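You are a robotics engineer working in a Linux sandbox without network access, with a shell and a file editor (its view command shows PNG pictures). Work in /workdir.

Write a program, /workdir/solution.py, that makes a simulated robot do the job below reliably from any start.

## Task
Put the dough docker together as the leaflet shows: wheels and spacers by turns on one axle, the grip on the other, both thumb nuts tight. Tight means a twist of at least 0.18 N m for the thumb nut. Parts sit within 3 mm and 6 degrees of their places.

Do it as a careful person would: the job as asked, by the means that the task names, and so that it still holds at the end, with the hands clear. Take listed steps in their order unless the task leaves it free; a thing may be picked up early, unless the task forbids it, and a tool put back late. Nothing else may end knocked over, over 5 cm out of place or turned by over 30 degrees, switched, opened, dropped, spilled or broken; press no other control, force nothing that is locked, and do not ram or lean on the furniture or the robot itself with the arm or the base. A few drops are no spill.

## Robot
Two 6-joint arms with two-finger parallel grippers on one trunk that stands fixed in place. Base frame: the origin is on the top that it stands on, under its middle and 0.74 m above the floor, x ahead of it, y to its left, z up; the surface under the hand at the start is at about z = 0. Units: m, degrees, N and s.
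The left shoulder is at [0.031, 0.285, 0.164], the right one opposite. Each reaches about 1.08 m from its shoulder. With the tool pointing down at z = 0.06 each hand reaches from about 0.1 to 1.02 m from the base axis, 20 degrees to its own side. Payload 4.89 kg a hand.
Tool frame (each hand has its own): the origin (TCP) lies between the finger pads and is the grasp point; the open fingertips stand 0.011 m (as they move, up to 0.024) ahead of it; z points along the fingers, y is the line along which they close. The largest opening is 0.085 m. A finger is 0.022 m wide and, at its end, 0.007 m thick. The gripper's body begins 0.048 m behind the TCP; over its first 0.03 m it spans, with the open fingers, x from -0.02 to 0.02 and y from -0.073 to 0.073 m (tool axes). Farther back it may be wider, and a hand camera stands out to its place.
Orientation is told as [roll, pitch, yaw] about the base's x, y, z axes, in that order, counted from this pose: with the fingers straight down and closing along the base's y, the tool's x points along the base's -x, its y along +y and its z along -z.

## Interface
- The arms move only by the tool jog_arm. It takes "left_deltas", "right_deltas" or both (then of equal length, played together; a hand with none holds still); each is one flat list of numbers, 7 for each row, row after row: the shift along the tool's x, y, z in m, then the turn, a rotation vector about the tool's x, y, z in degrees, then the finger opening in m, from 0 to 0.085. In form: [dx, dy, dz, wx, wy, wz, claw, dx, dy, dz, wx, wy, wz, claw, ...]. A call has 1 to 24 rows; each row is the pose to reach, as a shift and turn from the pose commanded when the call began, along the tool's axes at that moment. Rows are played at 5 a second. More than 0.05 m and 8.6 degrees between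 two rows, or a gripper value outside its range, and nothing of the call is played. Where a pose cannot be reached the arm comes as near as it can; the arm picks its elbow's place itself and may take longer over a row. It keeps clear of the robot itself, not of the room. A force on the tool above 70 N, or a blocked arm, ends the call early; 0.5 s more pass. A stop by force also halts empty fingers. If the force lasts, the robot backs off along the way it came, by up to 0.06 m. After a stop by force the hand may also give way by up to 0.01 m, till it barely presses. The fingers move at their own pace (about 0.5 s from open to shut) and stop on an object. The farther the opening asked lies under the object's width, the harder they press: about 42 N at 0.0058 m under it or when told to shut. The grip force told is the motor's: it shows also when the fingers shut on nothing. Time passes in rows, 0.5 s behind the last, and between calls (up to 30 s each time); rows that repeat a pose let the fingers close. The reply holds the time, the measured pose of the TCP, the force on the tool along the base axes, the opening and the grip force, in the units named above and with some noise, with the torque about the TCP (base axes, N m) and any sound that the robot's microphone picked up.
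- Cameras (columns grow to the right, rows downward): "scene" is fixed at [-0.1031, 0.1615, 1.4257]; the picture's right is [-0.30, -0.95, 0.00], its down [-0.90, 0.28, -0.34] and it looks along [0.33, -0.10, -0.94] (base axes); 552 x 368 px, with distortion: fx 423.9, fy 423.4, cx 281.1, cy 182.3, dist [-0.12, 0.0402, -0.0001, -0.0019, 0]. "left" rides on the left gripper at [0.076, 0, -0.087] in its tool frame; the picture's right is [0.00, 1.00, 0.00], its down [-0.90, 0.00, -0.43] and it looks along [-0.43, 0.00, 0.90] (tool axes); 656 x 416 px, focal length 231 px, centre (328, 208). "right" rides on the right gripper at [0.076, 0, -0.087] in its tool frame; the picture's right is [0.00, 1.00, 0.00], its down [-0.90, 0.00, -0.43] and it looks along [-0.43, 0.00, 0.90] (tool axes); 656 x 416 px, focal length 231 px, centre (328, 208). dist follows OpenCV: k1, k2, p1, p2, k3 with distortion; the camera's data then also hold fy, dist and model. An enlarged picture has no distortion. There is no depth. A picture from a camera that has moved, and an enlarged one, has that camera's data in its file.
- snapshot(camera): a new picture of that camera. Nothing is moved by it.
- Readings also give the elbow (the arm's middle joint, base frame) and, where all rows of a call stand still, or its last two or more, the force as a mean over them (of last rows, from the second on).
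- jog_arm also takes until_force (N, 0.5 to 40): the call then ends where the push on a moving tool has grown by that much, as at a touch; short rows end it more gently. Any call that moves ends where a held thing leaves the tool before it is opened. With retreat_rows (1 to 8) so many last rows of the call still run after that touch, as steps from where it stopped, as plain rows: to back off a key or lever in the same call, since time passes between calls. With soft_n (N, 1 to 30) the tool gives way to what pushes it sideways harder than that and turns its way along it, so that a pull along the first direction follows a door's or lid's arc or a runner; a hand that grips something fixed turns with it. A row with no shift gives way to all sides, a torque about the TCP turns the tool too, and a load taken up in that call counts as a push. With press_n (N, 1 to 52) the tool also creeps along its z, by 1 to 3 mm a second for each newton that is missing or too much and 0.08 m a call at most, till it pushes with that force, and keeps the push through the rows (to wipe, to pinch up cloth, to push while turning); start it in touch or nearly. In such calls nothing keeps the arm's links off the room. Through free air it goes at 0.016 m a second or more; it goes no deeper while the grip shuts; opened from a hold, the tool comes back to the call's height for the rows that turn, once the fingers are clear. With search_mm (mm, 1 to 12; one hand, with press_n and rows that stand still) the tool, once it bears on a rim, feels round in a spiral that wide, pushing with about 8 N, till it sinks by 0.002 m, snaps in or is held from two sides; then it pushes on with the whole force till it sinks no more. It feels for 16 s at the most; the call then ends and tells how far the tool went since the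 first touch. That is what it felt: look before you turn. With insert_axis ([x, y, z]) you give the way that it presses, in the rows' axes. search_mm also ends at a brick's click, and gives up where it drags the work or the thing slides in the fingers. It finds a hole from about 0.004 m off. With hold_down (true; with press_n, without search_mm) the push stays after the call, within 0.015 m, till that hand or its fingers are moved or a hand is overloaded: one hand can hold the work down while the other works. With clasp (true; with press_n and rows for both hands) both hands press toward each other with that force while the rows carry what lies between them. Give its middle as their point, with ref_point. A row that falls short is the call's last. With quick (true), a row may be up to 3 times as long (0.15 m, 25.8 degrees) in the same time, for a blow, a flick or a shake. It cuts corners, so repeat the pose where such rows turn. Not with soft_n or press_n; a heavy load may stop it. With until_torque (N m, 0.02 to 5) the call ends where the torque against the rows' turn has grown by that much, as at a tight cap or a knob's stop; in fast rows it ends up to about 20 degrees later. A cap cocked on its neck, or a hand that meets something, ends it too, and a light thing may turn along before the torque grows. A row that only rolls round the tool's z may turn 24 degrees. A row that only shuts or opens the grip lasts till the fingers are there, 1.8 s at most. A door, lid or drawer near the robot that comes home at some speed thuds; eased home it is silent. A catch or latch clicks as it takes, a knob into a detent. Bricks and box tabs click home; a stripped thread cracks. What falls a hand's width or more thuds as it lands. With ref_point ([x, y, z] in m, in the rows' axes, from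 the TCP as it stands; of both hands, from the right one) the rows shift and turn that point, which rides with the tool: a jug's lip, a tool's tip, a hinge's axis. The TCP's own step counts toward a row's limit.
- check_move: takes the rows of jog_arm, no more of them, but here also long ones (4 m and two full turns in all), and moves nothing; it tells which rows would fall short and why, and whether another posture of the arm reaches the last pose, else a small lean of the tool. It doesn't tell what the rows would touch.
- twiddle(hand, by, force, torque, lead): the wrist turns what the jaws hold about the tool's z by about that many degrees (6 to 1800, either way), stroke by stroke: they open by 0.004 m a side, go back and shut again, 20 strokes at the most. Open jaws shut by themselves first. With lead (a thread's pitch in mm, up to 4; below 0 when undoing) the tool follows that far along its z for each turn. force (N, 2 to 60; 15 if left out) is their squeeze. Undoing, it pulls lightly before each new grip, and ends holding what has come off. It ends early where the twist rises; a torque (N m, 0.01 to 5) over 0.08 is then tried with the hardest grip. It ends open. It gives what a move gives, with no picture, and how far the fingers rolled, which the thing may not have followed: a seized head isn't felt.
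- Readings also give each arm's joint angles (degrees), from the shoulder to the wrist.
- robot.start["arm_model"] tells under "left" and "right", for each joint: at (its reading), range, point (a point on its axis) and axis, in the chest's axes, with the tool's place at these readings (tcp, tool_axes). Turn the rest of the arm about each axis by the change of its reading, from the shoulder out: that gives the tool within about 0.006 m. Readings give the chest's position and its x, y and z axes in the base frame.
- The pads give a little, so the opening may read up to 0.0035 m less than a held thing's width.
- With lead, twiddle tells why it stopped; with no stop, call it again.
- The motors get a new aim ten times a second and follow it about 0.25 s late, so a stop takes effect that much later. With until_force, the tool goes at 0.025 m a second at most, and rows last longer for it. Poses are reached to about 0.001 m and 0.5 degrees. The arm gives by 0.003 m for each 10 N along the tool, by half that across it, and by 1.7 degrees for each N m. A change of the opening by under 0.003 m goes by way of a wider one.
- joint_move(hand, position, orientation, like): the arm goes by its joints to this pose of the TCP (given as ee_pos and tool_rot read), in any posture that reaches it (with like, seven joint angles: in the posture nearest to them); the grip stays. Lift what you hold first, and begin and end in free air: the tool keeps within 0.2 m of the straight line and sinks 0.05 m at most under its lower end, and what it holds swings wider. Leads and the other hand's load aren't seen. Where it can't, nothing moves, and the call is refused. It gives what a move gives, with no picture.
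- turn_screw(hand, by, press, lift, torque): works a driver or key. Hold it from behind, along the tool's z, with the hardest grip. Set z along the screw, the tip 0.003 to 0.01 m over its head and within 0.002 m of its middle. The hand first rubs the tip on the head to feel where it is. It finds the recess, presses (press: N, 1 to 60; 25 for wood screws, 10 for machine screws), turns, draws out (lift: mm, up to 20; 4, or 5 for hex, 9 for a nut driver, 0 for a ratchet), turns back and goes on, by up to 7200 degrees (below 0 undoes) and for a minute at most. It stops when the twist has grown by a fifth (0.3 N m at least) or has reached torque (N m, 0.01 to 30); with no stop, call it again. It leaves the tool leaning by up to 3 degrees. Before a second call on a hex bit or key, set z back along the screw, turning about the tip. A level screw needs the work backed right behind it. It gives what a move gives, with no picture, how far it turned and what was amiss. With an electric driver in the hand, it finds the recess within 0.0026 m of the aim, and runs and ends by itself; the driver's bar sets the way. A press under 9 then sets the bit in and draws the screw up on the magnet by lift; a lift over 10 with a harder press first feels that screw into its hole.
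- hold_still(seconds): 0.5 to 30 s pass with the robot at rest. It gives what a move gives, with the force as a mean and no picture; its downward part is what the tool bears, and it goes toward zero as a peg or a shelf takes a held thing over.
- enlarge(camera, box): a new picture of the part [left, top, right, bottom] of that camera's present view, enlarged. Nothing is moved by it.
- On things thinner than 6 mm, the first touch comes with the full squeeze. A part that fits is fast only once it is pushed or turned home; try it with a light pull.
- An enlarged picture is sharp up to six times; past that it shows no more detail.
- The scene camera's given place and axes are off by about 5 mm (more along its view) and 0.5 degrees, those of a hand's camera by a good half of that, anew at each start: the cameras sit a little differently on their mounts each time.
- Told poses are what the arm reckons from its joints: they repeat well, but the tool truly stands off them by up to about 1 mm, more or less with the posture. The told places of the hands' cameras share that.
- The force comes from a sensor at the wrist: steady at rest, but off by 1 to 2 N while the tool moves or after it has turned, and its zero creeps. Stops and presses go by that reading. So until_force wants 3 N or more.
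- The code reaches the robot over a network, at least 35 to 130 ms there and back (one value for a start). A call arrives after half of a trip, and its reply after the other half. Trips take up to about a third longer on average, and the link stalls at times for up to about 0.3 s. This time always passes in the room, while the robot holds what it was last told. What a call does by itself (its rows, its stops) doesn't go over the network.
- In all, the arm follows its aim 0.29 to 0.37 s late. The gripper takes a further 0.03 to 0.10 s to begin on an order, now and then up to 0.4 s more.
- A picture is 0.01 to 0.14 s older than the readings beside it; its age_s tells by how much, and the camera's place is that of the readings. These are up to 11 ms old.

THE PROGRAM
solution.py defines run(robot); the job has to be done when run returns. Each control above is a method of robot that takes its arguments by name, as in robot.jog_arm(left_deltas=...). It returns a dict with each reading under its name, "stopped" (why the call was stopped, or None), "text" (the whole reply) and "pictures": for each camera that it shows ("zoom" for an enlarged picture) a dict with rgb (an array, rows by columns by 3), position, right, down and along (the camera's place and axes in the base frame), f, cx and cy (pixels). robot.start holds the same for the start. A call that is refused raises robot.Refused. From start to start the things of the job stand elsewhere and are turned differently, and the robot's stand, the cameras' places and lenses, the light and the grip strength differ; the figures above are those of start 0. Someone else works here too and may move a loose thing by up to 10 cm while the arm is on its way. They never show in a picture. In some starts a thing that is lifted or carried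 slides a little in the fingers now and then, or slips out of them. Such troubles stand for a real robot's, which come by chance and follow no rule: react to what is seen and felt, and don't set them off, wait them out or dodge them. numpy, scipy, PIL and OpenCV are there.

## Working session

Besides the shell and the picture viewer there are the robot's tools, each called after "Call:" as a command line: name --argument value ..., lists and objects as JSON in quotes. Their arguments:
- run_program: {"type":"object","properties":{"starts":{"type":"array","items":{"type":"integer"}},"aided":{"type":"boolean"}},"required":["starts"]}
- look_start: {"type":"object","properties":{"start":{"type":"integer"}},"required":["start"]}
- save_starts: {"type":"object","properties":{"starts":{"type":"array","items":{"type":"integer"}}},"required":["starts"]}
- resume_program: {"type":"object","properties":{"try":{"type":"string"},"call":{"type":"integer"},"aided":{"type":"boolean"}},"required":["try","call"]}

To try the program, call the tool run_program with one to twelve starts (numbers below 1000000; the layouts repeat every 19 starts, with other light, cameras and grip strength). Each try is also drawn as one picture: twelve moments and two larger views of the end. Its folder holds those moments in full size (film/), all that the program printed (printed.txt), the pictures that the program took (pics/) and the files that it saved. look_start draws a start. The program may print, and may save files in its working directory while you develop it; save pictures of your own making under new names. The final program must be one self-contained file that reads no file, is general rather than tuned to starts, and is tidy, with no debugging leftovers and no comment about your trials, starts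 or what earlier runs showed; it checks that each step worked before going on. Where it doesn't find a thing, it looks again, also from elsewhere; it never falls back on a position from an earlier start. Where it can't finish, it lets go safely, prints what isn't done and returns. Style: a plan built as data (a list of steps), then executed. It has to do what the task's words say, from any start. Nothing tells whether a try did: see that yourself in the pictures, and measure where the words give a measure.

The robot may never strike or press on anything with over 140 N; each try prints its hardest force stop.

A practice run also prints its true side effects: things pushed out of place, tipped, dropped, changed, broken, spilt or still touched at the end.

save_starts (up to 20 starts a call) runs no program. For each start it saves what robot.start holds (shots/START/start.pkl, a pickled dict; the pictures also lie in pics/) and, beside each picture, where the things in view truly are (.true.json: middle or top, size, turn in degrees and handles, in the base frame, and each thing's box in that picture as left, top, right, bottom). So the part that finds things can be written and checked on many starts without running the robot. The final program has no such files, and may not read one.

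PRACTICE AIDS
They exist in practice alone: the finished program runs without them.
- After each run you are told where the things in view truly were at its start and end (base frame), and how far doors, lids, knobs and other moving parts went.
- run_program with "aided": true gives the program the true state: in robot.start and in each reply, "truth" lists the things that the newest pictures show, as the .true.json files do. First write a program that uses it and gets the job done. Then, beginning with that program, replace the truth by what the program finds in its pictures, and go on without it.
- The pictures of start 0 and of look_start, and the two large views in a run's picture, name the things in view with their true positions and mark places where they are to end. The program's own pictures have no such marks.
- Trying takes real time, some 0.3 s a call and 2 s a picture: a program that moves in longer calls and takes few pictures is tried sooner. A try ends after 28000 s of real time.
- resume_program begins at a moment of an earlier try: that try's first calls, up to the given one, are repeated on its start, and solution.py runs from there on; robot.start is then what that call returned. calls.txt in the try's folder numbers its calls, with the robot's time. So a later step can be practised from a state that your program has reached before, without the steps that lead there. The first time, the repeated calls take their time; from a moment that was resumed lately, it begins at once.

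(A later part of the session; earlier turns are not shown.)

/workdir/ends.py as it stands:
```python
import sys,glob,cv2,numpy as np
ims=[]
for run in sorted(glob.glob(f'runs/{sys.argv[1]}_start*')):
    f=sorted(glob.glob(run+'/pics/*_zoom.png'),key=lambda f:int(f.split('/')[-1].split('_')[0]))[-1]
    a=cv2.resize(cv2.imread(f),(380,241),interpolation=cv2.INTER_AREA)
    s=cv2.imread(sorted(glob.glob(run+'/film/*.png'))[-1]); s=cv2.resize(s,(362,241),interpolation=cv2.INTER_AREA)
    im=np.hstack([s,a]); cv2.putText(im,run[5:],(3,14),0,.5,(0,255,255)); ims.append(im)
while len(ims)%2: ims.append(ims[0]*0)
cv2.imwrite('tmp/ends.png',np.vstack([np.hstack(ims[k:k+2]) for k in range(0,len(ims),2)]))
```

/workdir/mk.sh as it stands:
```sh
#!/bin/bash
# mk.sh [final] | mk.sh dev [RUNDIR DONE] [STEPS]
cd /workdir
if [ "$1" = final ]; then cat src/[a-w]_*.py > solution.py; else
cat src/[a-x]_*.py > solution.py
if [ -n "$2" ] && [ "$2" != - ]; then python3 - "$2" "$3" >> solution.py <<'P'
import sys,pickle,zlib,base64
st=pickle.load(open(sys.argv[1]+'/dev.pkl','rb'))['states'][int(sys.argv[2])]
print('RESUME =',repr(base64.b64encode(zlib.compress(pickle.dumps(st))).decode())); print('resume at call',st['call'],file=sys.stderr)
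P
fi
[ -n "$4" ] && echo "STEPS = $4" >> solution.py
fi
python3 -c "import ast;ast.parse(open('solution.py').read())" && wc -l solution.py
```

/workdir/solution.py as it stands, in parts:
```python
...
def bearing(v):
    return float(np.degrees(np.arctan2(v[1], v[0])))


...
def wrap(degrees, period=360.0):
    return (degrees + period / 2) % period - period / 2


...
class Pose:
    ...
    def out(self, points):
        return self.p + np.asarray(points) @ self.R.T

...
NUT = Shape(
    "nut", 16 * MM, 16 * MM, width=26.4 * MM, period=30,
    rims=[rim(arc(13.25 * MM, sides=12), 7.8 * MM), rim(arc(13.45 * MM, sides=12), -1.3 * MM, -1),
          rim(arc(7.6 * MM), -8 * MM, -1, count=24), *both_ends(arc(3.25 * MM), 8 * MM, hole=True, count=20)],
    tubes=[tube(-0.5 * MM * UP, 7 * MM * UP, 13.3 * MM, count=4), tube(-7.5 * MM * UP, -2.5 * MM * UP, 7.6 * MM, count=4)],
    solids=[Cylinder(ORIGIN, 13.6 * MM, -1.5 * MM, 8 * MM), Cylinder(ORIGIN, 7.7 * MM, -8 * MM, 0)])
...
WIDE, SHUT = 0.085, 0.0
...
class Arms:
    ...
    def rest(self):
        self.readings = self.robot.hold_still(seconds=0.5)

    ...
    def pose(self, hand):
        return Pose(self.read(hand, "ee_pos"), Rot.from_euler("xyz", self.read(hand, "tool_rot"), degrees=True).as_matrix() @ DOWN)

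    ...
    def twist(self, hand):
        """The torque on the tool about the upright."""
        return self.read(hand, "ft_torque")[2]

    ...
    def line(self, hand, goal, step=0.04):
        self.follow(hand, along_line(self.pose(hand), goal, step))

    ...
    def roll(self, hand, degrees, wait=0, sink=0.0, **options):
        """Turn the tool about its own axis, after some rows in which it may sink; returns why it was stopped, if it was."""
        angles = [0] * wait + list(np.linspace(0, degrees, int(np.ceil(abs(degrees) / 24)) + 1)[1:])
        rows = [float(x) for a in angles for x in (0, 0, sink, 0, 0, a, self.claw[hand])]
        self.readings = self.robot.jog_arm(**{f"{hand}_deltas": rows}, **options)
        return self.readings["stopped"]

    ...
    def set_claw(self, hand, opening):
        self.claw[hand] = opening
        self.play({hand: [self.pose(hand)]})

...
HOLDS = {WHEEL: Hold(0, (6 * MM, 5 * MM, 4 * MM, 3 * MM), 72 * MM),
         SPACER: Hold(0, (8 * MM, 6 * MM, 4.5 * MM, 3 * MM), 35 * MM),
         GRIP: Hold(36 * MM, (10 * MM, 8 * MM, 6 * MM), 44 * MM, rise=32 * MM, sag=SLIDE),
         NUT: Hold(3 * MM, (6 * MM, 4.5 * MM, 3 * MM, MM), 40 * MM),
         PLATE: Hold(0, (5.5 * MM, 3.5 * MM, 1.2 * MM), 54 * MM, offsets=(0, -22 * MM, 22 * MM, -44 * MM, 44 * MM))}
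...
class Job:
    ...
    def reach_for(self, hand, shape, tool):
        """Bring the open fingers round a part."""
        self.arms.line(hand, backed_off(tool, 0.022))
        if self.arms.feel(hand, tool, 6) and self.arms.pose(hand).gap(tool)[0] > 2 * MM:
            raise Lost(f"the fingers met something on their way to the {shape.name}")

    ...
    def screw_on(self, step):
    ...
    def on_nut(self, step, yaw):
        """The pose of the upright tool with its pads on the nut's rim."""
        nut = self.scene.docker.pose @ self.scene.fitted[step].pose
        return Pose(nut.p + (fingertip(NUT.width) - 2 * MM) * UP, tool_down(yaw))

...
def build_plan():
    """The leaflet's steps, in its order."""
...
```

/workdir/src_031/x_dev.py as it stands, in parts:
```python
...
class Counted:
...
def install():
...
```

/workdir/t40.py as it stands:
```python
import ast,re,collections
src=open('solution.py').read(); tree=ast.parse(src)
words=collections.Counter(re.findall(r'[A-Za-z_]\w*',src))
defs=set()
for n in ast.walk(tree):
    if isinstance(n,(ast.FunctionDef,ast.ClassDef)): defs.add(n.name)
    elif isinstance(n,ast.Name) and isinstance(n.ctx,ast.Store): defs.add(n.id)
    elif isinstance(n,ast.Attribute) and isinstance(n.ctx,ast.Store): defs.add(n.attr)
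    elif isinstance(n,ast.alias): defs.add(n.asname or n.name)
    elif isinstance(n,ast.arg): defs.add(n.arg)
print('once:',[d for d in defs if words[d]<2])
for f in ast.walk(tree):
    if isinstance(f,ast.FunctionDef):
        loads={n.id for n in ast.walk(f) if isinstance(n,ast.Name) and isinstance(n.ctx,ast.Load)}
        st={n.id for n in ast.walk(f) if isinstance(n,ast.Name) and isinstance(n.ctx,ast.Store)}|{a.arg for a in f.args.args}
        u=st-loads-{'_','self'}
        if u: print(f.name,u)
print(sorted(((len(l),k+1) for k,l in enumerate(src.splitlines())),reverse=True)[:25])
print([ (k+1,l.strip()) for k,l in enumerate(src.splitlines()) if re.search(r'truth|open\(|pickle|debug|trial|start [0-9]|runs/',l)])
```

```bash
cd /workdir && ./mk.sh dev runs/032_start135 11 && cat >> solution.py <<'E'

def run(robot):
    install(); plan = build_plan(); job = Job(Counted(robot), plan)
    def probe(job, hand, sweep, zero):
        for k in range(6):
            job.arms.roll(hand, 1.5); job.arms.rest()
            T = {t['name'][:2]: t['yaw'] for t in DEV['truth'] if t['name'] == 'docker frame' or (t['name'] == 'thumb nut' and np.linalg.norm(job.arms.pose(hand).p - t['centre']) < .04)}
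            builtins.print(f'  step {k + 1}: twist {job.arms.twist(hand) - zero:.3f} N m, true yaws {T}')
        return True
    Job.spin = lambda *a: True
    Job.wring = probe
    job.attempt = 1
    for step in plan[9:]:
        builtins.print(step)
        try: job.screw_on(step)
        except Exception: builtins.print(traceback.format_exc()); break
E
tail -3 runs/032_start135/calls.txt
```

```text
2294 solution.py
544 905.7 s jog_arm
545 910.3 s check_move
546 913.6 s jog_armresume at call 541
```

Call:
resume_program --try "runs/032_start135" --call 546 --aided true

```text
start 135: the program ran to its end; ended at 1050 s after 91 calls; force stops 0; side effects: none; picture: runs/036_start135/film.png
truly, at the start (base frame, m): docker frame middle [0.095, 0.123, 0.063], turned -94.0 degrees; spiked wheel middle [0.168, 0.346, 0.015], turned 127.0 degrees; spacer middle [0.279, 0.111, 0.007], turned 73.0 degrees; spiked wheel middle [0.23, 0.242, 0.02], turned -79.0 degrees; spacer middle [0.255, -0.173, 0.019], turned -20.0 degrees; spiked wheel middle [0.348, 0.421, 0.008], turned -135.0 degrees; spacer middle [0.242, -0.239, 0.019], turned -1.0 degrees; spiked wheel middle [0.326, 0.219, 0.02], turned -9.0 degrees; wooden grip middle [0.393, -0.236, 0.064], turned 135.0 degrees; side plate middle [0.394, -0.134, 0.027], turned -91.0 degrees; thumb nut middle [0.355, 0.005, 0.008], turned 9.0 degrees; thumb nut middle [0.304, -0.156, 0.02], turned 94.0 degrees; dough docker leaflet middle [0.557, 0.106, 0.133], turned -92.0 degrees; drying board middle [0.305, 0.29, 0.006], turned -90.0 degrees; drying board middle [0.309, -0.147, 0.019], turned -91.0 degrees; rack foot middle [0.595, 0.5, 0.013], turned -90.0 degrees
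truly, at the end (base frame, m): docker frame middle [0.097, 0.127, 0.063], turned -98.0 degrees; spiked wheel middle [0.103, 0.174, 0.1], turned 143.0 degrees; spiked wheel middle [0.103, 0.175, 0.042], turned -125.0 degrees; spiked wheel middle [0.104, 0.174, 0.071], turned 129.0 degrees; spacer middle [0.103, 0.174, 0.085], turned 171.0 degrees; spiked wheel middle [0.103, 0.175, 0.013], turned -53.0 degrees; wooden grip middle [0.09, 0.079, 0.057], turned 120.0 degrees; side plate middle [0.097, 0.128, 0.112], turned -98.0 degrees; thumb nut middle [0.103, 0.175, 0.122], turned -14.0 degrees; thumb nut middle [0.09, 0.079, 0.122], turned 150.0 degrees; drying board middle [0.305, 0.29, 0.006], turned -90.0 degrees; drying board middle [0.31, -0.146, 0.019], turned -91.0 degrees; dough docker leaflet middle [0.557, 0.106, 0.133], turned -92.0 degrees
screw on: nut, wheel axle, 114 mm up
  step 1: twist 0.130 N m, true yaws {'do': -96.0, 'th': -10.0}
  step 2: twist 0.150 N m, true yaws {'do': -96.0, 'th': -11.0}
  step 3: twist 0.180 N m, true yaws {'do': -96.0, 'th': -11.0}
  step 4: twist 0.150 N m, true yaws {'do': -96.0, 'th': -12.0}
  step 5: twist 0.170 N m, true yaws {'do': -96.0, 'th': -12.0}
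  step 6: twist 0.180 N m, true yaws {'do': -97.0, 'th': -13.0}
screw on: nut, grip axle, 114 mm up
  step 1: twist 0.110 N m, true yaws {'do': -97.0, 'th': 153.0}
  step 2: twist 0.140 N m, true yaws {'do': -97.0, 'th': 153.0}
  step 3: twist 0.160 N m, true yaws {'do': -98.0, 'th': 152.0}
  step 4: twist 0.170 N m, true yaws {'do': -98.0, 'th': 151.0}
  step 5: twist 0.210 N m, true yaws {'do': -98.0, 'th': 151.0}
  step 6: twist 0.210 N m, true yaws {'do': -98.0, 'th': 150.0}
```

```bash
cd /workdir && ./mk.sh final && python3 t40.py && diff tmp/solution_033.py solution.py
```

```text
2144 solution.py
once: ['__str__', '__matmul__']
[(141, 442), (141, 433), (140, 631), (139, 1673), (138, 1779), (138, 1153), (137, 1739), (137, 1196), (135, 1539), (135, 463), (135, 310), (134, 2056), (133, 1941), (133, 1796), (133, 1263), (132, 1742), (132, 863), (132, 722), (131, 974), (131, 900), (131, 324), (129, 1945), (129, 1587), (129, 1396), (129, 1314)]
[]
689c689
< CLEAR, SURE, LIKELY, GONE = 0.65, 0.45, 0.3, 0.15  # matches
---
> CLEAR, SURE, FAIR, LIKELY, GONE = 0.65, 0.45, 0.33, 0.3, 0.15  # matches
1745c1745,1746
<             if score > SURE and step.seat + excess < step.caught + 2 * MM:
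---
>             seen = score > np.interp(len(views), (1, 3), (SURE, FAIR))  # a chance match does not hold from several sides
>             if seen and step.seat + excess < step.caught + 2 * MM:
1748c1749
<         if score > SURE:
---
>         if seen:
```

```bash
cd /workdir && grep -l -i "twiddle" runs/*/solution.py | head; grep -h -i -A3 "twiddle" runs/0[01]*/printed.txt | cut -c1-400 | head -30; ./mk.sh dev runs/032_start135 11 && cat >> solution.py <<'E'

def run(robot):
    install(); plan = build_plan(); job = Job(Counted(robot), plan); A = job.arms
    def yaws(hand):
        T = {t['name'][:2]: t['yaw'] for t in DEV['truth'] if t['name'] == 'docker frame' or (t['name'] == 'thumb nut' and np.linalg.norm(A.pose(hand).p - t['centre']) < .04)}
        return T['th'], T['do']
    def rel(hand): return (yaws(hand)[0] - yaws(hand)[1]) % 360
    def probe(job, step, team):
        hand = team.hand; mid = (team.first_yaw + team.last_yaw) / 2 - 40
        now = lambda: team.last_yaw + (bearing(-A.pose(hand).R[:, 0]) - team.last_yaw + 10) % 360 - 10
        job.reach_for(hand, NUT, job.on_nut(step, now())); A.roll(hand, now() - mid, wait=1)
        for sense, count in ((-1, 8), (1, 14)):
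            for k in range(count):
                start = now() + wrap(yaws(hand)[0] + 15 - now(), 30)
                A.line(hand, job.on_nut(step, start)); A.rest(); z0, a0 = A.twist(hand), rel(hand)
                A.set_claw(hand, SHUT); out = []
                for n in range(4):
                    A.roll(hand, 3 * sense); out.append(f'{A.twist(hand) - z0:+.2f}@{rel(hand):.0f}')
                for n in range(2):
                    A.rest(); out.append(f'rest {A.twist(hand) - z0:+.2f}@{rel(hand):.0f}')
                opening = A.opening(hand); A.set_claw(hand, HOLDS[NUT].opening); A.rest()
                builtins.print(f'{sense:+d} from {a0:.0f}:', *out, f'open {opening * 1000:.1f} drift {A.twist(hand) - z0:+.2f}@{rel(hand):.0f}')
        return True
    Job.run_down = probe
    job.attempt = 1
    for step in plan[9:]:
        builtins.print(step)
        try: job.screw_on(step)
        except Exception: builtins.print(traceback.format_exc()); break
E
```

```text
runs/007_start12/solution.py
twiddle t 320.0 [0.2581, -0.0794, 0.1491] [-0.1, -0.4, 0.5] F [-0.2, -0.2, -0.3] T [0.03, -0.02, 0.01] open 0.0407 0.0 {'fingers rolled': 360.0, 'strokes': 4}
bottom 0.12156621682526828
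clock: 320.0
left_ee_pos: [0.4201, 0.4197, 0.3291]
--
twiddle t 385.4 [0.2575, -0.0795, 0.1463] [-0.5, -0.2, -108.8] F [0.5, 0.4, -1.7] T [-0.01, 0.1, -0.01] open 0.0407 0.0 {'fingers rolled': 1010.0, 'strokes': 7}
bottom 0.11876621682526828
[([0.279, -0.037, 0.063], 65.0, 0), ([0.401, -0.109, 0.008], -123.0, 0), ([0.259, -0.08, 0.125], -77.0, 0)]
twiddle t 448.3 [0.2572, -0.0787, 0.1433] [-0.2, 0.0, -108.3] F [0.3, 0.1, -1.9] T [0.04, 0.08, -0.01] open 0.0407 0.1 {'fingers rolled': 900.0, 'strokes': 6}
bottom 0.11576621682526828
[([0.298, -0.052, 0.063], 32.0, 0), ([0.401, -0.109, 0.008], -123.0, 0), ([0.257, -0.077, 0.122], 101.0, 0)]
twiddle t 510.7 [0.2577, -0.0792, 0.1428] [-0.5, -0.3, -107.5] F [0.2, 0.5, -2.1] T [-0.02, 0.07, -0.01] open 0.0407 0.1 {'fingers rolled': 900.0, 'strokes': 6}
bottom 0.11526621682526828
[([0.233, -0.119, 0.063], -121.0, 0), ([0.401, -0.109, 0.008], -123.0, 0), ([0.258, -0.078, 0.122], -77.0, 0)]
twiddle t 573.8 [0.258, -0.0783, 0.1423] [-0.2, 0.3, -106.8] F [0.4, 0.9, -2.0] T [-0.09, 0.1, 0.0] open 0.0407 0.1 {'fingers rolled': 900.0, 'strokes': 6}
bottom 0.11476621682526827
[([0.281, -0.034, 0.063], 61.0, 0), ([0.401, -0.109, 0.008], -123.0, 0), ([0.258, -0.076, 0.122], 105.0, 0)]
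2294 solution.pyresume at call 541
```

Call:
resume_program --try "runs/032_start135" --call 546 --aided true

```text
start 135: the program ran to its end; ended at 1502 s after 541 calls; force stops 0; side effects: none; picture: runs/037_start135/film.png
truly, at the start (base frame, m): docker frame middle [0.095, 0.123, 0.063], turned -94.0 degrees; spiked wheel middle [0.168, 0.346, 0.015], turned 127.0 degrees; spacer middle [0.279, 0.111, 0.007], turned 73.0 degrees; spiked wheel middle [0.23, 0.242, 0.02], turned -79.0 degrees; spacer middle [0.255, -0.173, 0.019], turned -20.0 degrees; spiked wheel middle [0.348, 0.421, 0.008], turned -135.0 degrees; spacer middle [0.242, -0.239, 0.019], turned -1.0 degrees; spiked wheel middle [0.326, 0.219, 0.02], turned -9.0 degrees; wooden grip middle [0.393, -0.236, 0.064], turned 135.0 degrees; side plate middle [0.394, -0.134, 0.027], turned -91.0 degrees; thumb nut middle [0.355, 0.005, 0.008], turned 9.0 degrees; thumb nut middle [0.304, -0.156, 0.02], turned 94.0 degrees; dough docker leaflet middle [0.557, 0.106, 0.133], turned -92.0 degrees; drying board middle [0.305, 0.29, 0.006], turned -90.0 degrees; drying board middle [0.309, -0.147, 0.019], turned -91.0 degrees; rack foot middle [0.595, 0.5, 0.013], turned -90.0 degrees
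truly, at the end (base frame, m): docker frame middle [0.094, 0.127, 0.063], turned -101.0 degrees; spiked wheel middle [0.103, 0.175, 0.1], turned 143.0 degrees; spiked wheel middle [0.103, 0.175, 0.042], turned -126.0 degrees; spiked wheel middle [0.103, 0.175, 0.071], turned 128.0 degrees; spacer middle [0.103, 0.175, 0.085], turned 170.0 degrees; spiked wheel middle [0.103, 0.175, 0.013], turned -56.0 degrees; wooden grip middle [0.085, 0.08, 0.057], turned 113.0 degrees; side plate middle [0.095, 0.128, 0.112], turned -101.0 degrees; thumb nut middle [0.103, 0.174, 0.122], turned -21.0 degrees; thumb nut middle [0.085, 0.08, 0.122], turned 144.0 degrees; drying board middle [0.305, 0.29, 0.006], turned -90.0 degrees; drying board middle [0.31, -0.146, 0.019], turned -91.0 degrees; dough docker leaflet middle [0.557, 0.106, 0.133], turned -92.0 degrees
@80 +0.23@80 rest +0.20@79 rest +0.18@79 open 27.0 drift +0.02@79
screw on: nut, grip axle, 114 mm up
-1 from 250: -0.20@251 -0.25@252 -0.25@254 -0.23@257 rest -0.15@258 rest -0.12@258 open 26.2 drift +0.02@258
-1 from 258: -0.19@260 -0.15@263 -0.14@266 -0.13@269 rest -0.09@269 rest -0.08@269 open 25.8 drift +0.00@269
-1 from 269: -0.10@272 -0.05@275 -0.06@278 -0.05@281 rest -0.03@281 rest -0.03@281 open 25.8 drift +0.00@281
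-1 from 281: -0.05@284 -0.05@287 -0.04@291 -0.04@293 rest -0.03@293 rest -0.03@293 open 25.8 drift +0.01@293
-1 from 293: -0.05@296 -0.03@299 -0.04@302 -0.04@305 rest -0.02@305 rest -0.02@305 open 25.8 drift +0.00@305
-1 from 305: -0.03@308 -0.02@311 -0.01@314 -0.02@317 rest +0.01@317 rest +0.00@317 open 25.8 drift +0.01@317
-1 from 317: -0.03@320 -0.04@323 -0.04@326 -0.03@329 rest -0.01@329 rest +0.00@329 open 25.8 drift +0.00@329
-1 from 329: -0.02@332 -0.01@335 -0.02@338 -0.02@341 rest -0.01@341 rest -0.02@341 open 25.8 drift +0.02@341
+1 from 341: +0.03@337 +0.01@335 +0.01@332 +0.02@329 rest +0.01@328 rest -0.01@328 open 25.8 drift -0.01@328
+1 from 328: +0.02@325 +0.03@322 +0.04@319 +0.03@316 rest +0.00@316 rest +0.01@316 open 25.8 drift +0.01@316
+1 from 316: +0.01@314 +0.01@310 +0.00@308 +0.02@305 rest +0.01@305 rest -0.01@305 open 25.8 drift -0.02@305
+1 from 305: +0.03@302 +0.01@299 +0.00@296 +0.02@293 rest +0.01@293 rest +0.00@293 open 25.8 drift -0.01@293
+1 from 293: +0.03@289 +0.03@287 +0.03@284 +0.03@281 rest +0.01@281 rest +0.01@281 open 25.8 drift -0.01@281
+1 from 281: +0.05@278 +0.07@275 +0.07@272 +0.10@270 rest +0.04@269 rest +0.02@269 open 25.8 drift -0.03@269
+1 from 269: +0.14@268 +0.13@265 +0.19@262 +0.19@259 rest +0.09@259 rest +0.07@259 open 25.8 drift +0.00@259
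+1 from 259: +0.20@258 +0.24@256 +0.24@254 +0.27@251 rest +0.19@251 rest +0.14@251 open 26.2 drift -0.02@251
+1 from 251: +0.25@251 +0.29@251 +0.25@251 +0.19@250 rest +0.17@250 rest +0.15@250 open 27.0 drift +0.01@249
+1 from 249: +0.27@250 +0.27@249 +0.23@249 +0.20@249 rest +0.16@249 rest +0.15@249 open 27.0 drift +0.01@249
+1 from 249: +0.23@248 +0.30@248 +0.24@248 +0.21@248 rest +0.15@248 rest +0.14@248 open 27.0 drift -0.01@248
+1 from 248: +0.25@248 +0.27@247 +0.24@247 +0.21@247 rest +0.16@247 rest +0.16@247 open 27.0 drift +0.02@247
+1 from 247: +0.24@246 +0.28@246 +0.22@246 +0.21@246 rest +0.17@246 rest +0.15@246 open 27.0 drift +0.00@246
+1 from 246: +0.24@245 +0.23@245 +0.22@245 +0.15@245 rest +0.10@245 rest +0.10@245 open 27.0 drift -0.02@245
```

```bash
cd /workdir && cp solution.py tmp/probe_nut.py && ./mk.sh final
```

```text
2144 solution.py
```

```bash
cd /workdir && head -24 runs/037_start135/printed.txt; diff tmp/solution_033.py solution.py | wc -l; grep -c "development only" solution.py
```

```text
screw on: nut, wheel axle, 114 mm up
-1 from 86: -0.23@88 -0.15@91 -0.17@94 -0.11@97 rest -0.06@97 rest -0.06@97 open 25.8 drift +0.01@97
-1 from 97: -0.17@99 -0.11@102 -0.08@105 -0.06@108 rest -0.02@108 rest -0.02@108 open 25.8 drift +0.00@108
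-1 from 108: -0.05@111 -0.01@114 -0.04@117 -0.03@120 rest -0.02@120 rest -0.02@120 open 25.8 drift +0.01@120
-1 from 120: -0.03@123 -0.04@126 -0.02@129 -0.05@132 rest -0.04@132 rest -0.04@132 open 25.8 drift -0.03@132
-1 from 132: +0.00@135 -0.01@138 -0.04@141 -0.03@144 rest -0.03@144 rest -0.03@144 open 25.8 drift +0.01@144
-1 from 144: -0.05@147 -0.03@150 -0.03@153 -0.05@156 rest -0.03@156 rest -0.03@156 open 25.8 drift -0.02@156
-1 from 156: -0.01@159 -0.04@162 -0.02@165 -0.04@168 rest -0.03@168 rest -0.03@168 open 25.8 drift -0.01@168
-1 from 168: -0.02@171 -0.01@174 -0.03@177 +0.00@180 rest +0.03@180 rest +0.03@180 open 25.8 drift +0.03@180
+1 from 180: +0.00@177 +0.02@174 +0.01@171 +0.01@168 rest -0.01@168 rest -0.01@168 open 25.8 drift -0.02@168
+1 from 168: +0.00@166 +0.03@162 +0.05@159 +0.05@156 rest +0.04@156 rest +0.03@156 open 25.8 drift +0.02@156
+1 from 156: +0.02@153 +0.01@150 +0.01@147 +0.02@145 rest +0.02@145 rest +0.00@145 open 25.8 drift -0.01@145
+1 from 145: +0.03@142 +0.02@139 +0.02@136 +0.05@133 rest +0.03@133 rest +0.03@133 open 25.8 drift +0.02@133
+1 from 133: +0.01@130 +0.02@127 +0.01@124 +0.02@121 rest -0.01@121 rest +0.00@121 open 25.8 drift -0.03@121
+1 from 121: +0.06@118 +0.08@115 +0.11@112 +0.13@109 rest +0.09@109 rest +0.07@109 open 25.8 drift +0.03@109
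+1 from 109: +0.11@106 +0.10@103 +0.13@100 +0.18@97 rest +0.07@97 rest +0.07@97 open 25.8 drift +0.00@97
+1 from 97: +0.22@96 +0.19@93 +0.23@90 +0.30@89 rest +0.19@88 rest +0.15@88 open 26.2 drift -0.01@88
+1 from 88: +0.29@86 +0.29@85 +0.26@85 +0.24@85 rest +0.15@85 rest +0.13@85 open 27.0 drift +0.04@85
+1 from 85: +0.27@85 +0.25@84 +0.21@84 +0.22@84 rest +0.16@84 rest +0.14@84 open 27.0 drift -0.02@84
+1 from 84: +0.31@83 +0.34@84 +0.24@83 +0.24@83 rest +0.22@82 rest +0.19@82 open 27.0 drift +0.03@82
+1 from 82: +0.23@82 +0.22@82 +0.21@81 +0.17@81 rest +0.15@81 rest +0.15@81 open 27.0 drift -0.03@81
+1 from 81: +0.31@81 +0.26@81 +0.20@80 +0.22@80 rest +0.16@80 rest +0.15@80 open 27.0 drift -0.01@80
+1 from 80: +0.30@80 +0.29@80 +0.27@80 +0.23@80 rest +0.20@79 rest +0.18@79 open 27.0 drift +0.02@79
screw on: nut, grip axle, 114 mm up
13
0
```

Call:
run_program --starts '[166,167,168,169,170,171,172]' --aided false

```text
start 166: the program ran to its end; ended at 989 s after 633 calls; force stops 0; side effects: none; picture: runs/038_start166/film.png
truly, at the start (base frame, m): docker frame middle [0.179, 0.036, 0.063], turned -157.0 degrees; spiked wheel middle [0.209, 0.369, 0.016], turned -128.0 degrees; spacer middle [0.094, -0.058, 0.007], turned 165.0 degrees; spiked wheel middle [0.166, 0.224, 0.02], turned 120.0 degrees; spacer middle [0.093, -0.122, 0.007], turned 176.0 degrees; spiked wheel middle [0.369, 0.362, 0.01], turned -79.0 degrees; spacer middle [0.198, -0.224, 0.019], turned 35.0 degrees; spiked wheel middle [0.342, 0.187, 0.02], turned 19.0 degrees; wooden grip middle [0.295, -0.257, 0.064], turned 26.0 degrees; side plate middle [0.39, -0.165, 0.027], turned -90.0 degrees; thumb nut middle [0.288, -0.089, 0.02], turned -27.0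 degrees; thumb nut middle [0.302, -0.185, 0.02], turned -134.0 degrees; dough docker leaflet middle [0.557, 0.044, 0.133], turned -92.0 degrees; rack foot middle [0.595, 0.45, 0.013], turned -90.0 degrees; drying board middle [0.285, 0.246, 0.006], turned -99.0 degrees
truly, at the end (base frame, m): docker frame middle [0.177, 0.032, 0.063], turned -159.0 degrees; spiked wheel middle [0.222, 0.048, 0.1], turned -128.0 degrees; spiked wheel middle [0.221, 0.049, 0.042], turned 67.0 degrees; spiked wheel middle [0.222, 0.048, 0.071], turned -53.0 degrees; spacer middle [0.222, 0.048, 0.085], turned 11.0 degrees; spiked wheel middle [0.222, 0.049, 0.013], turned -84.0 degrees; wooden grip middle [0.132, 0.015, 0.057], turned 87.0 degrees; side plate middle [0.177, 0.032, 0.112], turned -160.0 degrees; thumb nut middle [0.132, 0.015, 0.122], turned -5.0 degrees; thumb nut middle [0.222, 0.049, 0.122], turned -93.0 degrees; drying board middle [0.285, 0.246, 0.006], turned -99.0 degrees; rack foot middle [0.595, 0.45, 0.013], turned -90.0 degrees; drying board middle [0.305, -0.18, 0.019], turned -90.0 degrees
done, slide on: wheel, wheel axle, 5 mm up
done, slide on: spacer, wheel axle, 21 mm up
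done, slide on: wheel, wheel axle, 34 mm up
done, slide on: spacer, wheel axle, 50 mm up
done, slide on: wheel, wheel axle, 63 mm up
done, slide on: spacer, wheel axle, 79 mm up
done, slide on: wheel, wheel axle, 92 mm up
done, slide on: grip, grip axle, 5 mm up
slide on: side plate, axles, 109 mm up: the right hand did not arrive: stopped in row 6 (right hand): the held thing left the tool; the commanded pose is now the measured one
done, slide on: side plate, axles, 109 mm up
done, screw on: nut, wheel axle, 114 mm up
done, screw on: nut, grip axle, 114 mm up

start 167: the program ran to its end; ended at 802 s after 549 calls; force stops 0; side effects: none; picture: runs/038_start167/film.png
truly, at the start (base frame, m): docker frame middle [0.28, 0.126, 0.063], turned 167.0 degrees; spiked wheel middle [0.224, 0.382, 0.02], turned 25.0 degrees; spacer middle [0.266, 0.029, 0.007], turned -95.0 degrees; spiked wheel middle [0.249, 0.235, 0.02], turned 111.0 degrees; spacer middle [0.225, -0.101, 0.019], turned 180.0 degrees; spiked wheel middle [0.388, 0.323, 0.02], turned -94.0 degrees; spacer middle [0.236, -0.217, 0.019], turned 37.0 degrees; spiked wheel middle [0.393, 0.237, 0.02], turned -86.0 degrees; wooden grip middle [0.291, -0.225, 0.064], turned -140.0 degrees; side plate middle [0.386, -0.137, 0.027], turned -95.0 degrees; thumb nut middle [0.35, 0.014, 0.008], turned -137.0 degrees; thumb nut middle [0.281, -0.075, 0.02], turned -65.0 degrees; dough docker leaflet middle [0.552, 0.094, 0.133], turned -89.0 degrees; rack foot middle [0.595, 0.5, 0.013], turned -90.0 degrees; drying board middle [0.3, -0.145, 0.019], turned -95.0 degrees; drying board middle [0.305, 0.29, 0.006], turned -90.0 degrees
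truly, at the end (base frame, m): docker frame middle [0.282, 0.119, 0.063], turned 163.0 degrees; spiked wheel middle [0.328, 0.105, 0.1], turned 106.0 degrees; spiked wheel middle [0.328, 0.104, 0.013], turned 163.0 degrees; spiked wheel middle [0.328, 0.105, 0.071], turned -91.0 degrees; spiked wheel middle [0.328, 0.105, 0.042], turned -30.0 degrees; wooden grip middle [0.236, 0.133, 0.057], turned -167.0 degrees; side plate middle [0.282, 0.119, 0.112], turned 162.0 degrees; thumb nut middle [0.328, 0.104, 0.122], turned -90.0 degrees; thumb nut middle [0.236, 0.133, 0.122], turned -63.0 degrees; drying board middle [0.305, 0.29, 0.006], turned -90.0 degrees; rack foot middle [0.595, 0.5, 0.013], turned -90.0 degrees; drying board middle [0.3, -0.145, 0.019], turned -95.0 degrees
done, slide on: wheel, wheel axle, 5 mm up
done, slide on: spacer, wheel axle, 21 mm up
done, slide on: wheel, wheel axle, 34 mm up
done, slide on: spacer, wheel axle, 50 mm up
done, slide on: wheel, wheel axle, 63 mm up
done, slide on: spacer, wheel axle, 79 mm up
done, slide on: wheel, wheel axle, 92 mm up
done, slide on: grip, grip axle, 5 mm up
done, slide on: side plate, axles, 109 mm up
done, screw on: nut, wheel axle, 114 mm up
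done, screw on: nut, grip axle, 114 mm up

start 168: the program ran to its end; ended at 1030 s after 691 calls; force stops 0; side effects: none; picture: runs/038_start168/film.png
truly, at the start (base frame, m): docker frame middle [0.377, 0.113, 0.063], turned 1.0 degrees; spiked wheel middle [0.244, 0.392, 0.02], turned -75.0 degrees; spacer middle [0.231, -0.011, 0.019], turned -176.0 degrees; spiked wheel middle [0.205, 0.223, 0.008], turned 73.0 degrees; spacer middle [0.254, -0.057, 0.019], turned -97.0 degrees; spiked wheel middle [0.342, 0.392, 0.02], turned -50.0 degrees; spacer middle [0.226, -0.149, 0.019], turned 92.0 degrees; spiked wheel middle [0.35, 0.268, 0.02], turned -75.0 degrees; wooden grip middle [0.433, -0.243, 0.014], turned -2.0 degrees; side plate middle [0.424, -0.065, 0.027], turned -97.0 degrees; thumb nut middle [0.313, 0.032, 0.02], turned -153.0 degrees; thumb nut middle [0.366, -0.061, 0.02], turned -105.0 degrees; rack foot middle [0.645, 0.55, 0.013], turned -90.0 degrees; dough docker leaflet middle [0.606, 0.122, 0.133], turned -89.0 degrees; drying board middle [0.338, 0.34, 0.006], turned -72.0 degrees; drying board middle [0.338, -0.069, 0.019], turned -97.0 degrees
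truly, at the end (base frame, m): docker frame middle [0.375, 0.113, 0.063], turned -1.0 degrees; spiked wheel middle [0.327, 0.114, 0.071], turned -117.0 degrees; spiked wheel middle [0.327, 0.114, 0.013], turned 123.0 degrees; spiked wheel middle [0.327, 0.113, 0.042], turned -102.0 degrees; spiked wheel middle [0.327, 0.114, 0.1], turned -104.0 degrees; wooden grip middle [0.423, 0.113, 0.057], turned 52.0 degrees; side plate middle [0.375, 0.112, 0.112], turned -1.0 degrees; thumb nut middle [0.327, 0.113, 0.122], turned -115.0 degrees; thumb nut middle [0.423, 0.112, 0.122], turned -113.0 degrees; drying board middle [0.338, 0.34, 0.006], turned -72.0 degrees; rack foot middle [0.645, 0.55, 0.013], turned -90.0 degrees
done, slide on: wheel, wheel axle, 5 mm up
done, slide on: spacer, wheel axle, 21 mm up
done, slide on: wheel, wheel axle, 34 mm up
done, slide on: spacer, wheel axle, 50 mm up
done, slide on: wheel, wheel axle, 63 mm up
done, slide on: spacer, wheel axle, 79 mm up
done, slide on: wheel, wheel axle, 92 mm up
slide on: grip, grip axle, 5 mm up: the grip has been moved
done, slide on: grip, grip axle, 5 mm up
done, slide on: side plate, axles, 109 mm up
done, screw on: nut, wheel axle, 114 mm up
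done, screw on: nut, grip axle, 114 mm up

start 169: the program ran to its end; ended at 821 s after 533 calls; force stops 0; side effects: none; picture: runs/038_start169/film.png
truly, at the start (base frame, m): docker frame middle [0.233, 0.113, 0.063], turned -5.0 degrees; spiked wheel middle [0.272, 0.4, 0.02], turned -89.0 degrees; spacer middle [0.283, -0.044, 0.019], turned -40.0 degrees; spiked wheel middle [0.338, 0.239, 0.015], turned 15.0 degrees; spacer middle [0.251, -0.095, 0.019], turned -92.0 degrees; spiked wheel middle [0.436, 0.389, 0.02], turned -131.0 degrees; spacer middle [0.289, -0.186, 0.019], turned -106.0 degrees; spiked wheel middle [0.425, 0.195, 0.008], turned -176.0 degrees; wooden grip middle [0.363, -0.143, 0.064], turned -91.0 degrees; side plate middle [0.422, -0.088, 0.027], turned -92.0 degrees; thumb nut middle [0.443, 0.043, 0.008], turned -37.0 degrees; thumb nut middle [0.355, -0.079, 0.02], turned 113.0 degrees; rack foot middle [0.645, 0.55, 0.013], turned -90.0 degrees; dough docker leaflet middle [0.6, 0.151, 0.133], turned -89.0 degrees; drying board middle [0.336, -0.1, 0.019], turned -92.0 degrees; drying board middle [0.348, 0.353, 0.006], turned -89.0 degrees
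truly, at the end (base frame, m): docker frame middle [0.228, 0.117, 0.063], turned -9.0 degrees; spiked wheel middle [0.181, 0.124, 0.071], turned -66.0 degrees; spiked wheel middle [0.181, 0.124, 0.1], turned -7.0 degrees; spacer middle [0.181, 0.124, 0.085], turned -96.0 degrees; spiked wheel middle [0.181, 0.124, 0.042], turned -98.0 degrees; spiked wheel middle [0.181, 0.125, 0.013], turned -159.0 degrees; wooden grip middle [0.276, 0.11, 0.057], turned -12.0 degrees; side plate middle [0.228, 0.117, 0.112], turned -9.0 degrees; thumb nut middle [0.181, 0.124, 0.122], turned -20.0 degrees; thumb nut middle [0.276, 0.11, 0.122], turned 80.0 degrees; drying board middle [0.336, -0.1, 0.019], turned -92.0 degrees; drying board middle [0.348, 0.353, 0.006], turned -89.0 degrees
done, slide on: wheel, wheel axle, 5 mm up
done, slide on: spacer, wheel axle, 21 mm up
done, slide on: wheel, wheel axle, 34 mm up
done, slide on: spacer, wheel axle, 50 mm up
done, slide on: wheel, wheel axle, 63 mm up
done, slide on: spacer, wheel axle, 79 mm up
done, slide on: wheel, wheel axle, 92 mm up
done, slide on: grip, grip axle, 5 mm up
done, slide on: side plate, axles, 109 mm up
done, screw on: nut, wheel axle, 114 mm up
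done, screw on: nut, grip axle, 114 mm up
the hands could not be moved aside: the left hand did not arrive: stopped in row 3 (left hand): the arm was blocked (arm near the robot's body); the commanded pose is now the measured one

start 170: the program ran to its end; ended at 808 s after 523 calls; force stops 0; side effects: none; picture: runs/038_start170/film.png
truly, at the start (base frame, m): docker frame middle [0.375, 0.16, 0.063], turned -48.0 degrees; spiked wheel middle [0.225, 0.442, 0.016], turned -71.0 degrees; spacer middle [0.259, 0.004, 0.019], turned -136.0 degrees; spiked wheel middle [0.232, 0.311, 0.02], turned -164.0 degrees; spacer middle [0.258, -0.126, 0.019], turned 14.0 degrees; spiked wheel middle [0.381, 0.428, 0.02], turned -131.0 degrees; spacer middle [0.174, -0.194, 0.007], turned 143.0 degrees; spiked wheel middle [0.371, 0.3, 0.02], turned -60.0 degrees; wooden grip middle [0.394, -0.175, 0.064], turned 133.0 degrees; side plate middle [0.44, -0.065, 0.027], turned -90.0 degrees; thumb nut middle [0.288, 0.03, 0.012], turned -156.0 degrees; thumb nut middle [0.33, -0.024, 0.02], turned -62.0 degrees; drying board middle [0.354, 0.349, 0.006], turned -93.0 degrees; drying board middle [0.355, -0.08, 0.019], turned -90.0 degrees; dough docker leaflet middle [0.607, 0.13, 0.133], turned -92.0 degrees; rack foot middle [0.645, 0.55, 0.013], turned -90.0 degrees
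truly, at the end (base frame, m): docker frame middle [0.373, 0.158, 0.063], turned -51.0 degrees; spiked wheel middle [0.343, 0.194, 0.1], turned -48.0 degrees; spiked wheel middle [0.343, 0.195, 0.013], turned -171.0 degrees; spiked wheel middle [0.343, 0.195, 0.071], turned -123.0 degrees; spiked wheel middle [0.343, 0.194, 0.042], turned -64.0 degrees; wooden grip middle [0.404, 0.121, 0.057], turned 153.0 degrees; side plate middle [0.373, 0.158, 0.112], turned -51.0 degrees; thumb nut middle [0.404, 0.121, 0.122], turned 175.0 degrees; thumb nut middle [0.343, 0.195, 0.122], turned -75.0 degrees; drying board middle [0.354, 0.349, 0.006], turned -93.0 degrees; rack foot middle [0.645, 0.55, 0.013], turned -90.0 degrees
done, slide on: wheel, wheel axle, 5 mm up
done, slide on: spacer, wheel axle, 21 mm up
done, slide on: wheel, wheel axle, 34 mm up
done, slide on: spacer, wheel axle, 50 mm up
done, slide on: wheel, wheel axle, 63 mm up
done, slide on: spacer, wheel axle, 79 mm up
done, slide on: wheel, wheel axle, 92 mm up
done, slide on: grip, grip axle, 5 mm up
done, slide on: side plate, axles, 109 mm up
done, screw on: nut, wheel axle, 114 mm up
done, screw on: nut, grip axle, 114 mm up

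start 171: the program ran to its end; ended at 798 s after 533 calls; force stops 0; side effects: none; picture: runs/038_start171/film.png
truly, at the start (base frame, m): docker frame middle [0.251, 0.029, 0.063], turned -100.0 degrees; spiked wheel middle [0.293, 0.357, 0.02], turned 64.0 degrees; spacer middle [0.179, -0.15, 0.007], turned -137.0 degrees; spiked wheel middle [0.211, 0.171, 0.02], turned 73.0 degrees; spacer middle [0.3, -0.148, 0.019], turned 77.0 degrees; spiked wheel middle [0.39, 0.348, 0.02], turned -158.0 degrees; spacer middle [0.146, -0.092, 0.007], turned 116.0 degrees; spiked wheel middle [0.346, 0.178, 0.02], turned 5.0 degrees; wooden grip middle [0.326, -0.348, 0.014], turned -1.0 degrees; side plate middle [0.44, -0.165, 0.027], turned -90.0 degrees; thumb nut middle [0.382, -0.098, 0.02], turned -129.0 degrees; thumb nut middle [0.389, -0.145, 0.02], turned -78.0 degrees; dough docker leaflet middle [0.605, 0.03, 0.133], turned -90.0 degrees; drying board middle [0.355, -0.18, 0.019], turned -90.0 degrees; drying board middle [0.339, 0.254, 0.006], turned -95.0 degrees; rack foot middle [0.645, 0.45, 0.013], turned -90.0 degrees
truly, at the end (base frame, m): docker frame middle [0.251, 0.031, 0.063], turned -101.0 degrees; spiked wheel middle [0.261, 0.077, 0.071], turned 65.0 degrees; spiked wheel middle [0.26, 0.078, 0.013], turned 78.0 degrees; spiked wheel middle [0.261, 0.078, 0.1], turned 155.0 degrees; spiked wheel middle [0.26, 0.077, 0.042], turned -26.0 degrees; wooden grip middle [0.243, -0.017, 0.057], turned 41.0 degrees; side plate middle [0.251, 0.031, 0.112], turned -101.0 degrees; thumb nut middle [0.242, -0.016, 0.122], turned -63.0 degrees; thumb nut middle [0.261, 0.078, 0.122], turned -18.0 degrees; drying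 board middle [0.339, 0.254, 0.006], turned -95.0 degrees; rack foot middle [0.645, 0.45, 0.013], turned -90.0 degrees; drying board middle [0.355, -0.18, 0.019], turned -90.0 degrees
done, slide on: wheel, wheel axle, 5 mm up
done, slide on: spacer, wheel axle, 21 mm up
done, slide on: wheel, wheel axle, 34 mm up
done, slide on: spacer, wheel axle, 50 mm up
done, slide on: wheel, wheel axle, 63 mm up
done, slide on: spacer, wheel axle, 79 mm up
done, slide on: wheel, wheel axle, 92 mm up
done, slide on: grip, grip axle, 5 mm up
done, slide on: side plate, axles, 109 mm up
done, screw on: nut, wheel axle, 114 mm up
done, screw on: nut, grip axle, 114 mm up

start 172: the program ran to its end; ended at 843 s after 578 calls; force stops 0; side effects: none; picture: runs/038_start172/film.png
truly, at the start (base frame, m): docker frame middle [0.215, 0.055, 0.063], turned 164.0 degrees; spiked wheel middle [0.235, 0.356, 0.016], turned 176.0 degrees; spacer middle [0.163, -0.107, 0.01], turned -64.0 degrees; spiked wheel middle [0.125, 0.208, 0.008], turned 49.0 degrees; spacer middle [0.221, -0.166, 0.019], turned -88.0 degrees; spiked wheel middle [0.352, 0.252, 0.02], turned 114.0 degrees; spacer middle [0.113, -0.171, 0.007], turned 168.0 degrees; spiked wheel middle [0.313, 0.158, 0.02], turned -123.0 degrees; wooden grip middle [0.404, -0.25, 0.064], turned 17.0 degrees; side plate middle [0.391, -0.147, 0.027], turned -88.0 degrees; thumb nut middle [0.333, -0.073, 0.02], turned 83.0 degrees; thumb nut middle [0.282, -0.173, 0.02], turned 8.0 degrees; dough docker leaflet middle [0.554, 0.039, 0.133], turned -88.0 degrees; drying board middle [0.306, -0.165, 0.019], turned -88.0 degrees; rack foot middle [0.595, 0.45, 0.013], turned -90.0 degrees; drying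 board middle [0.291, 0.237, 0.006], turned -99.0 degrees
truly, at the end (base frame, m): docker frame middle [0.215, 0.053, 0.063], turned 163.0 degrees; spiked wheel middle [0.262, 0.039, 0.1], turned 136.0 degrees; spacer middle [0.262, 0.039, 0.085], turned -64.0 degrees; spiked wheel middle [0.262, 0.039, 0.071], turned 152.0 degrees; spiked wheel middle [0.262, 0.039, 0.042], turned -2.0 degrees; spacer middle [0.262, 0.039, 0.056], turned -146.0 degrees; spiked wheel middle [0.261, 0.04, 0.013], turned -75.0 degrees; wooden grip middle [0.169, 0.066, 0.057], turned -6.0 degrees; side plate middle [0.216, 0.053, 0.112], turned 163.0 degrees; thumb nut middle [0.169, 0.067, 0.122], turned 87.0 degrees; thumb nut middle [0.261, 0.039, 0.122], turned -69.0 degrees; rack foot middle [0.595, 0.45, 0.013], turned -90.0 degrees; drying board middle [0.291, 0.237, 0.006], turned -99.0 degrees; drying board middle [0.306, -0.165, 0.019], turned -88.0 degrees
done, slide on: wheel, wheel axle, 5 mm up
done, slide on: spacer, wheel axle, 21 mm up
done, slide on: wheel, wheel axle, 34 mm up
done, slide on: spacer, wheel axle, 50 mm up
done, slide on: wheel, wheel axle, 63 mm up
done, slide on: spacer, wheel axle, 79 mm up
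done, slide on: wheel, wheel axle, 92 mm up
done, slide on: grip, grip axle, 5 mm up
done, slide on: side plate, axles, 109 mm up
done, screw on: nut, wheel axle, 114 mm up
done, screw on: nut, grip axle, 114 mm up
```

```bash
cd /workdir && cp solution.py tmp/solution_038.py && python3 ends.py 038
```

```text
(no output)
```

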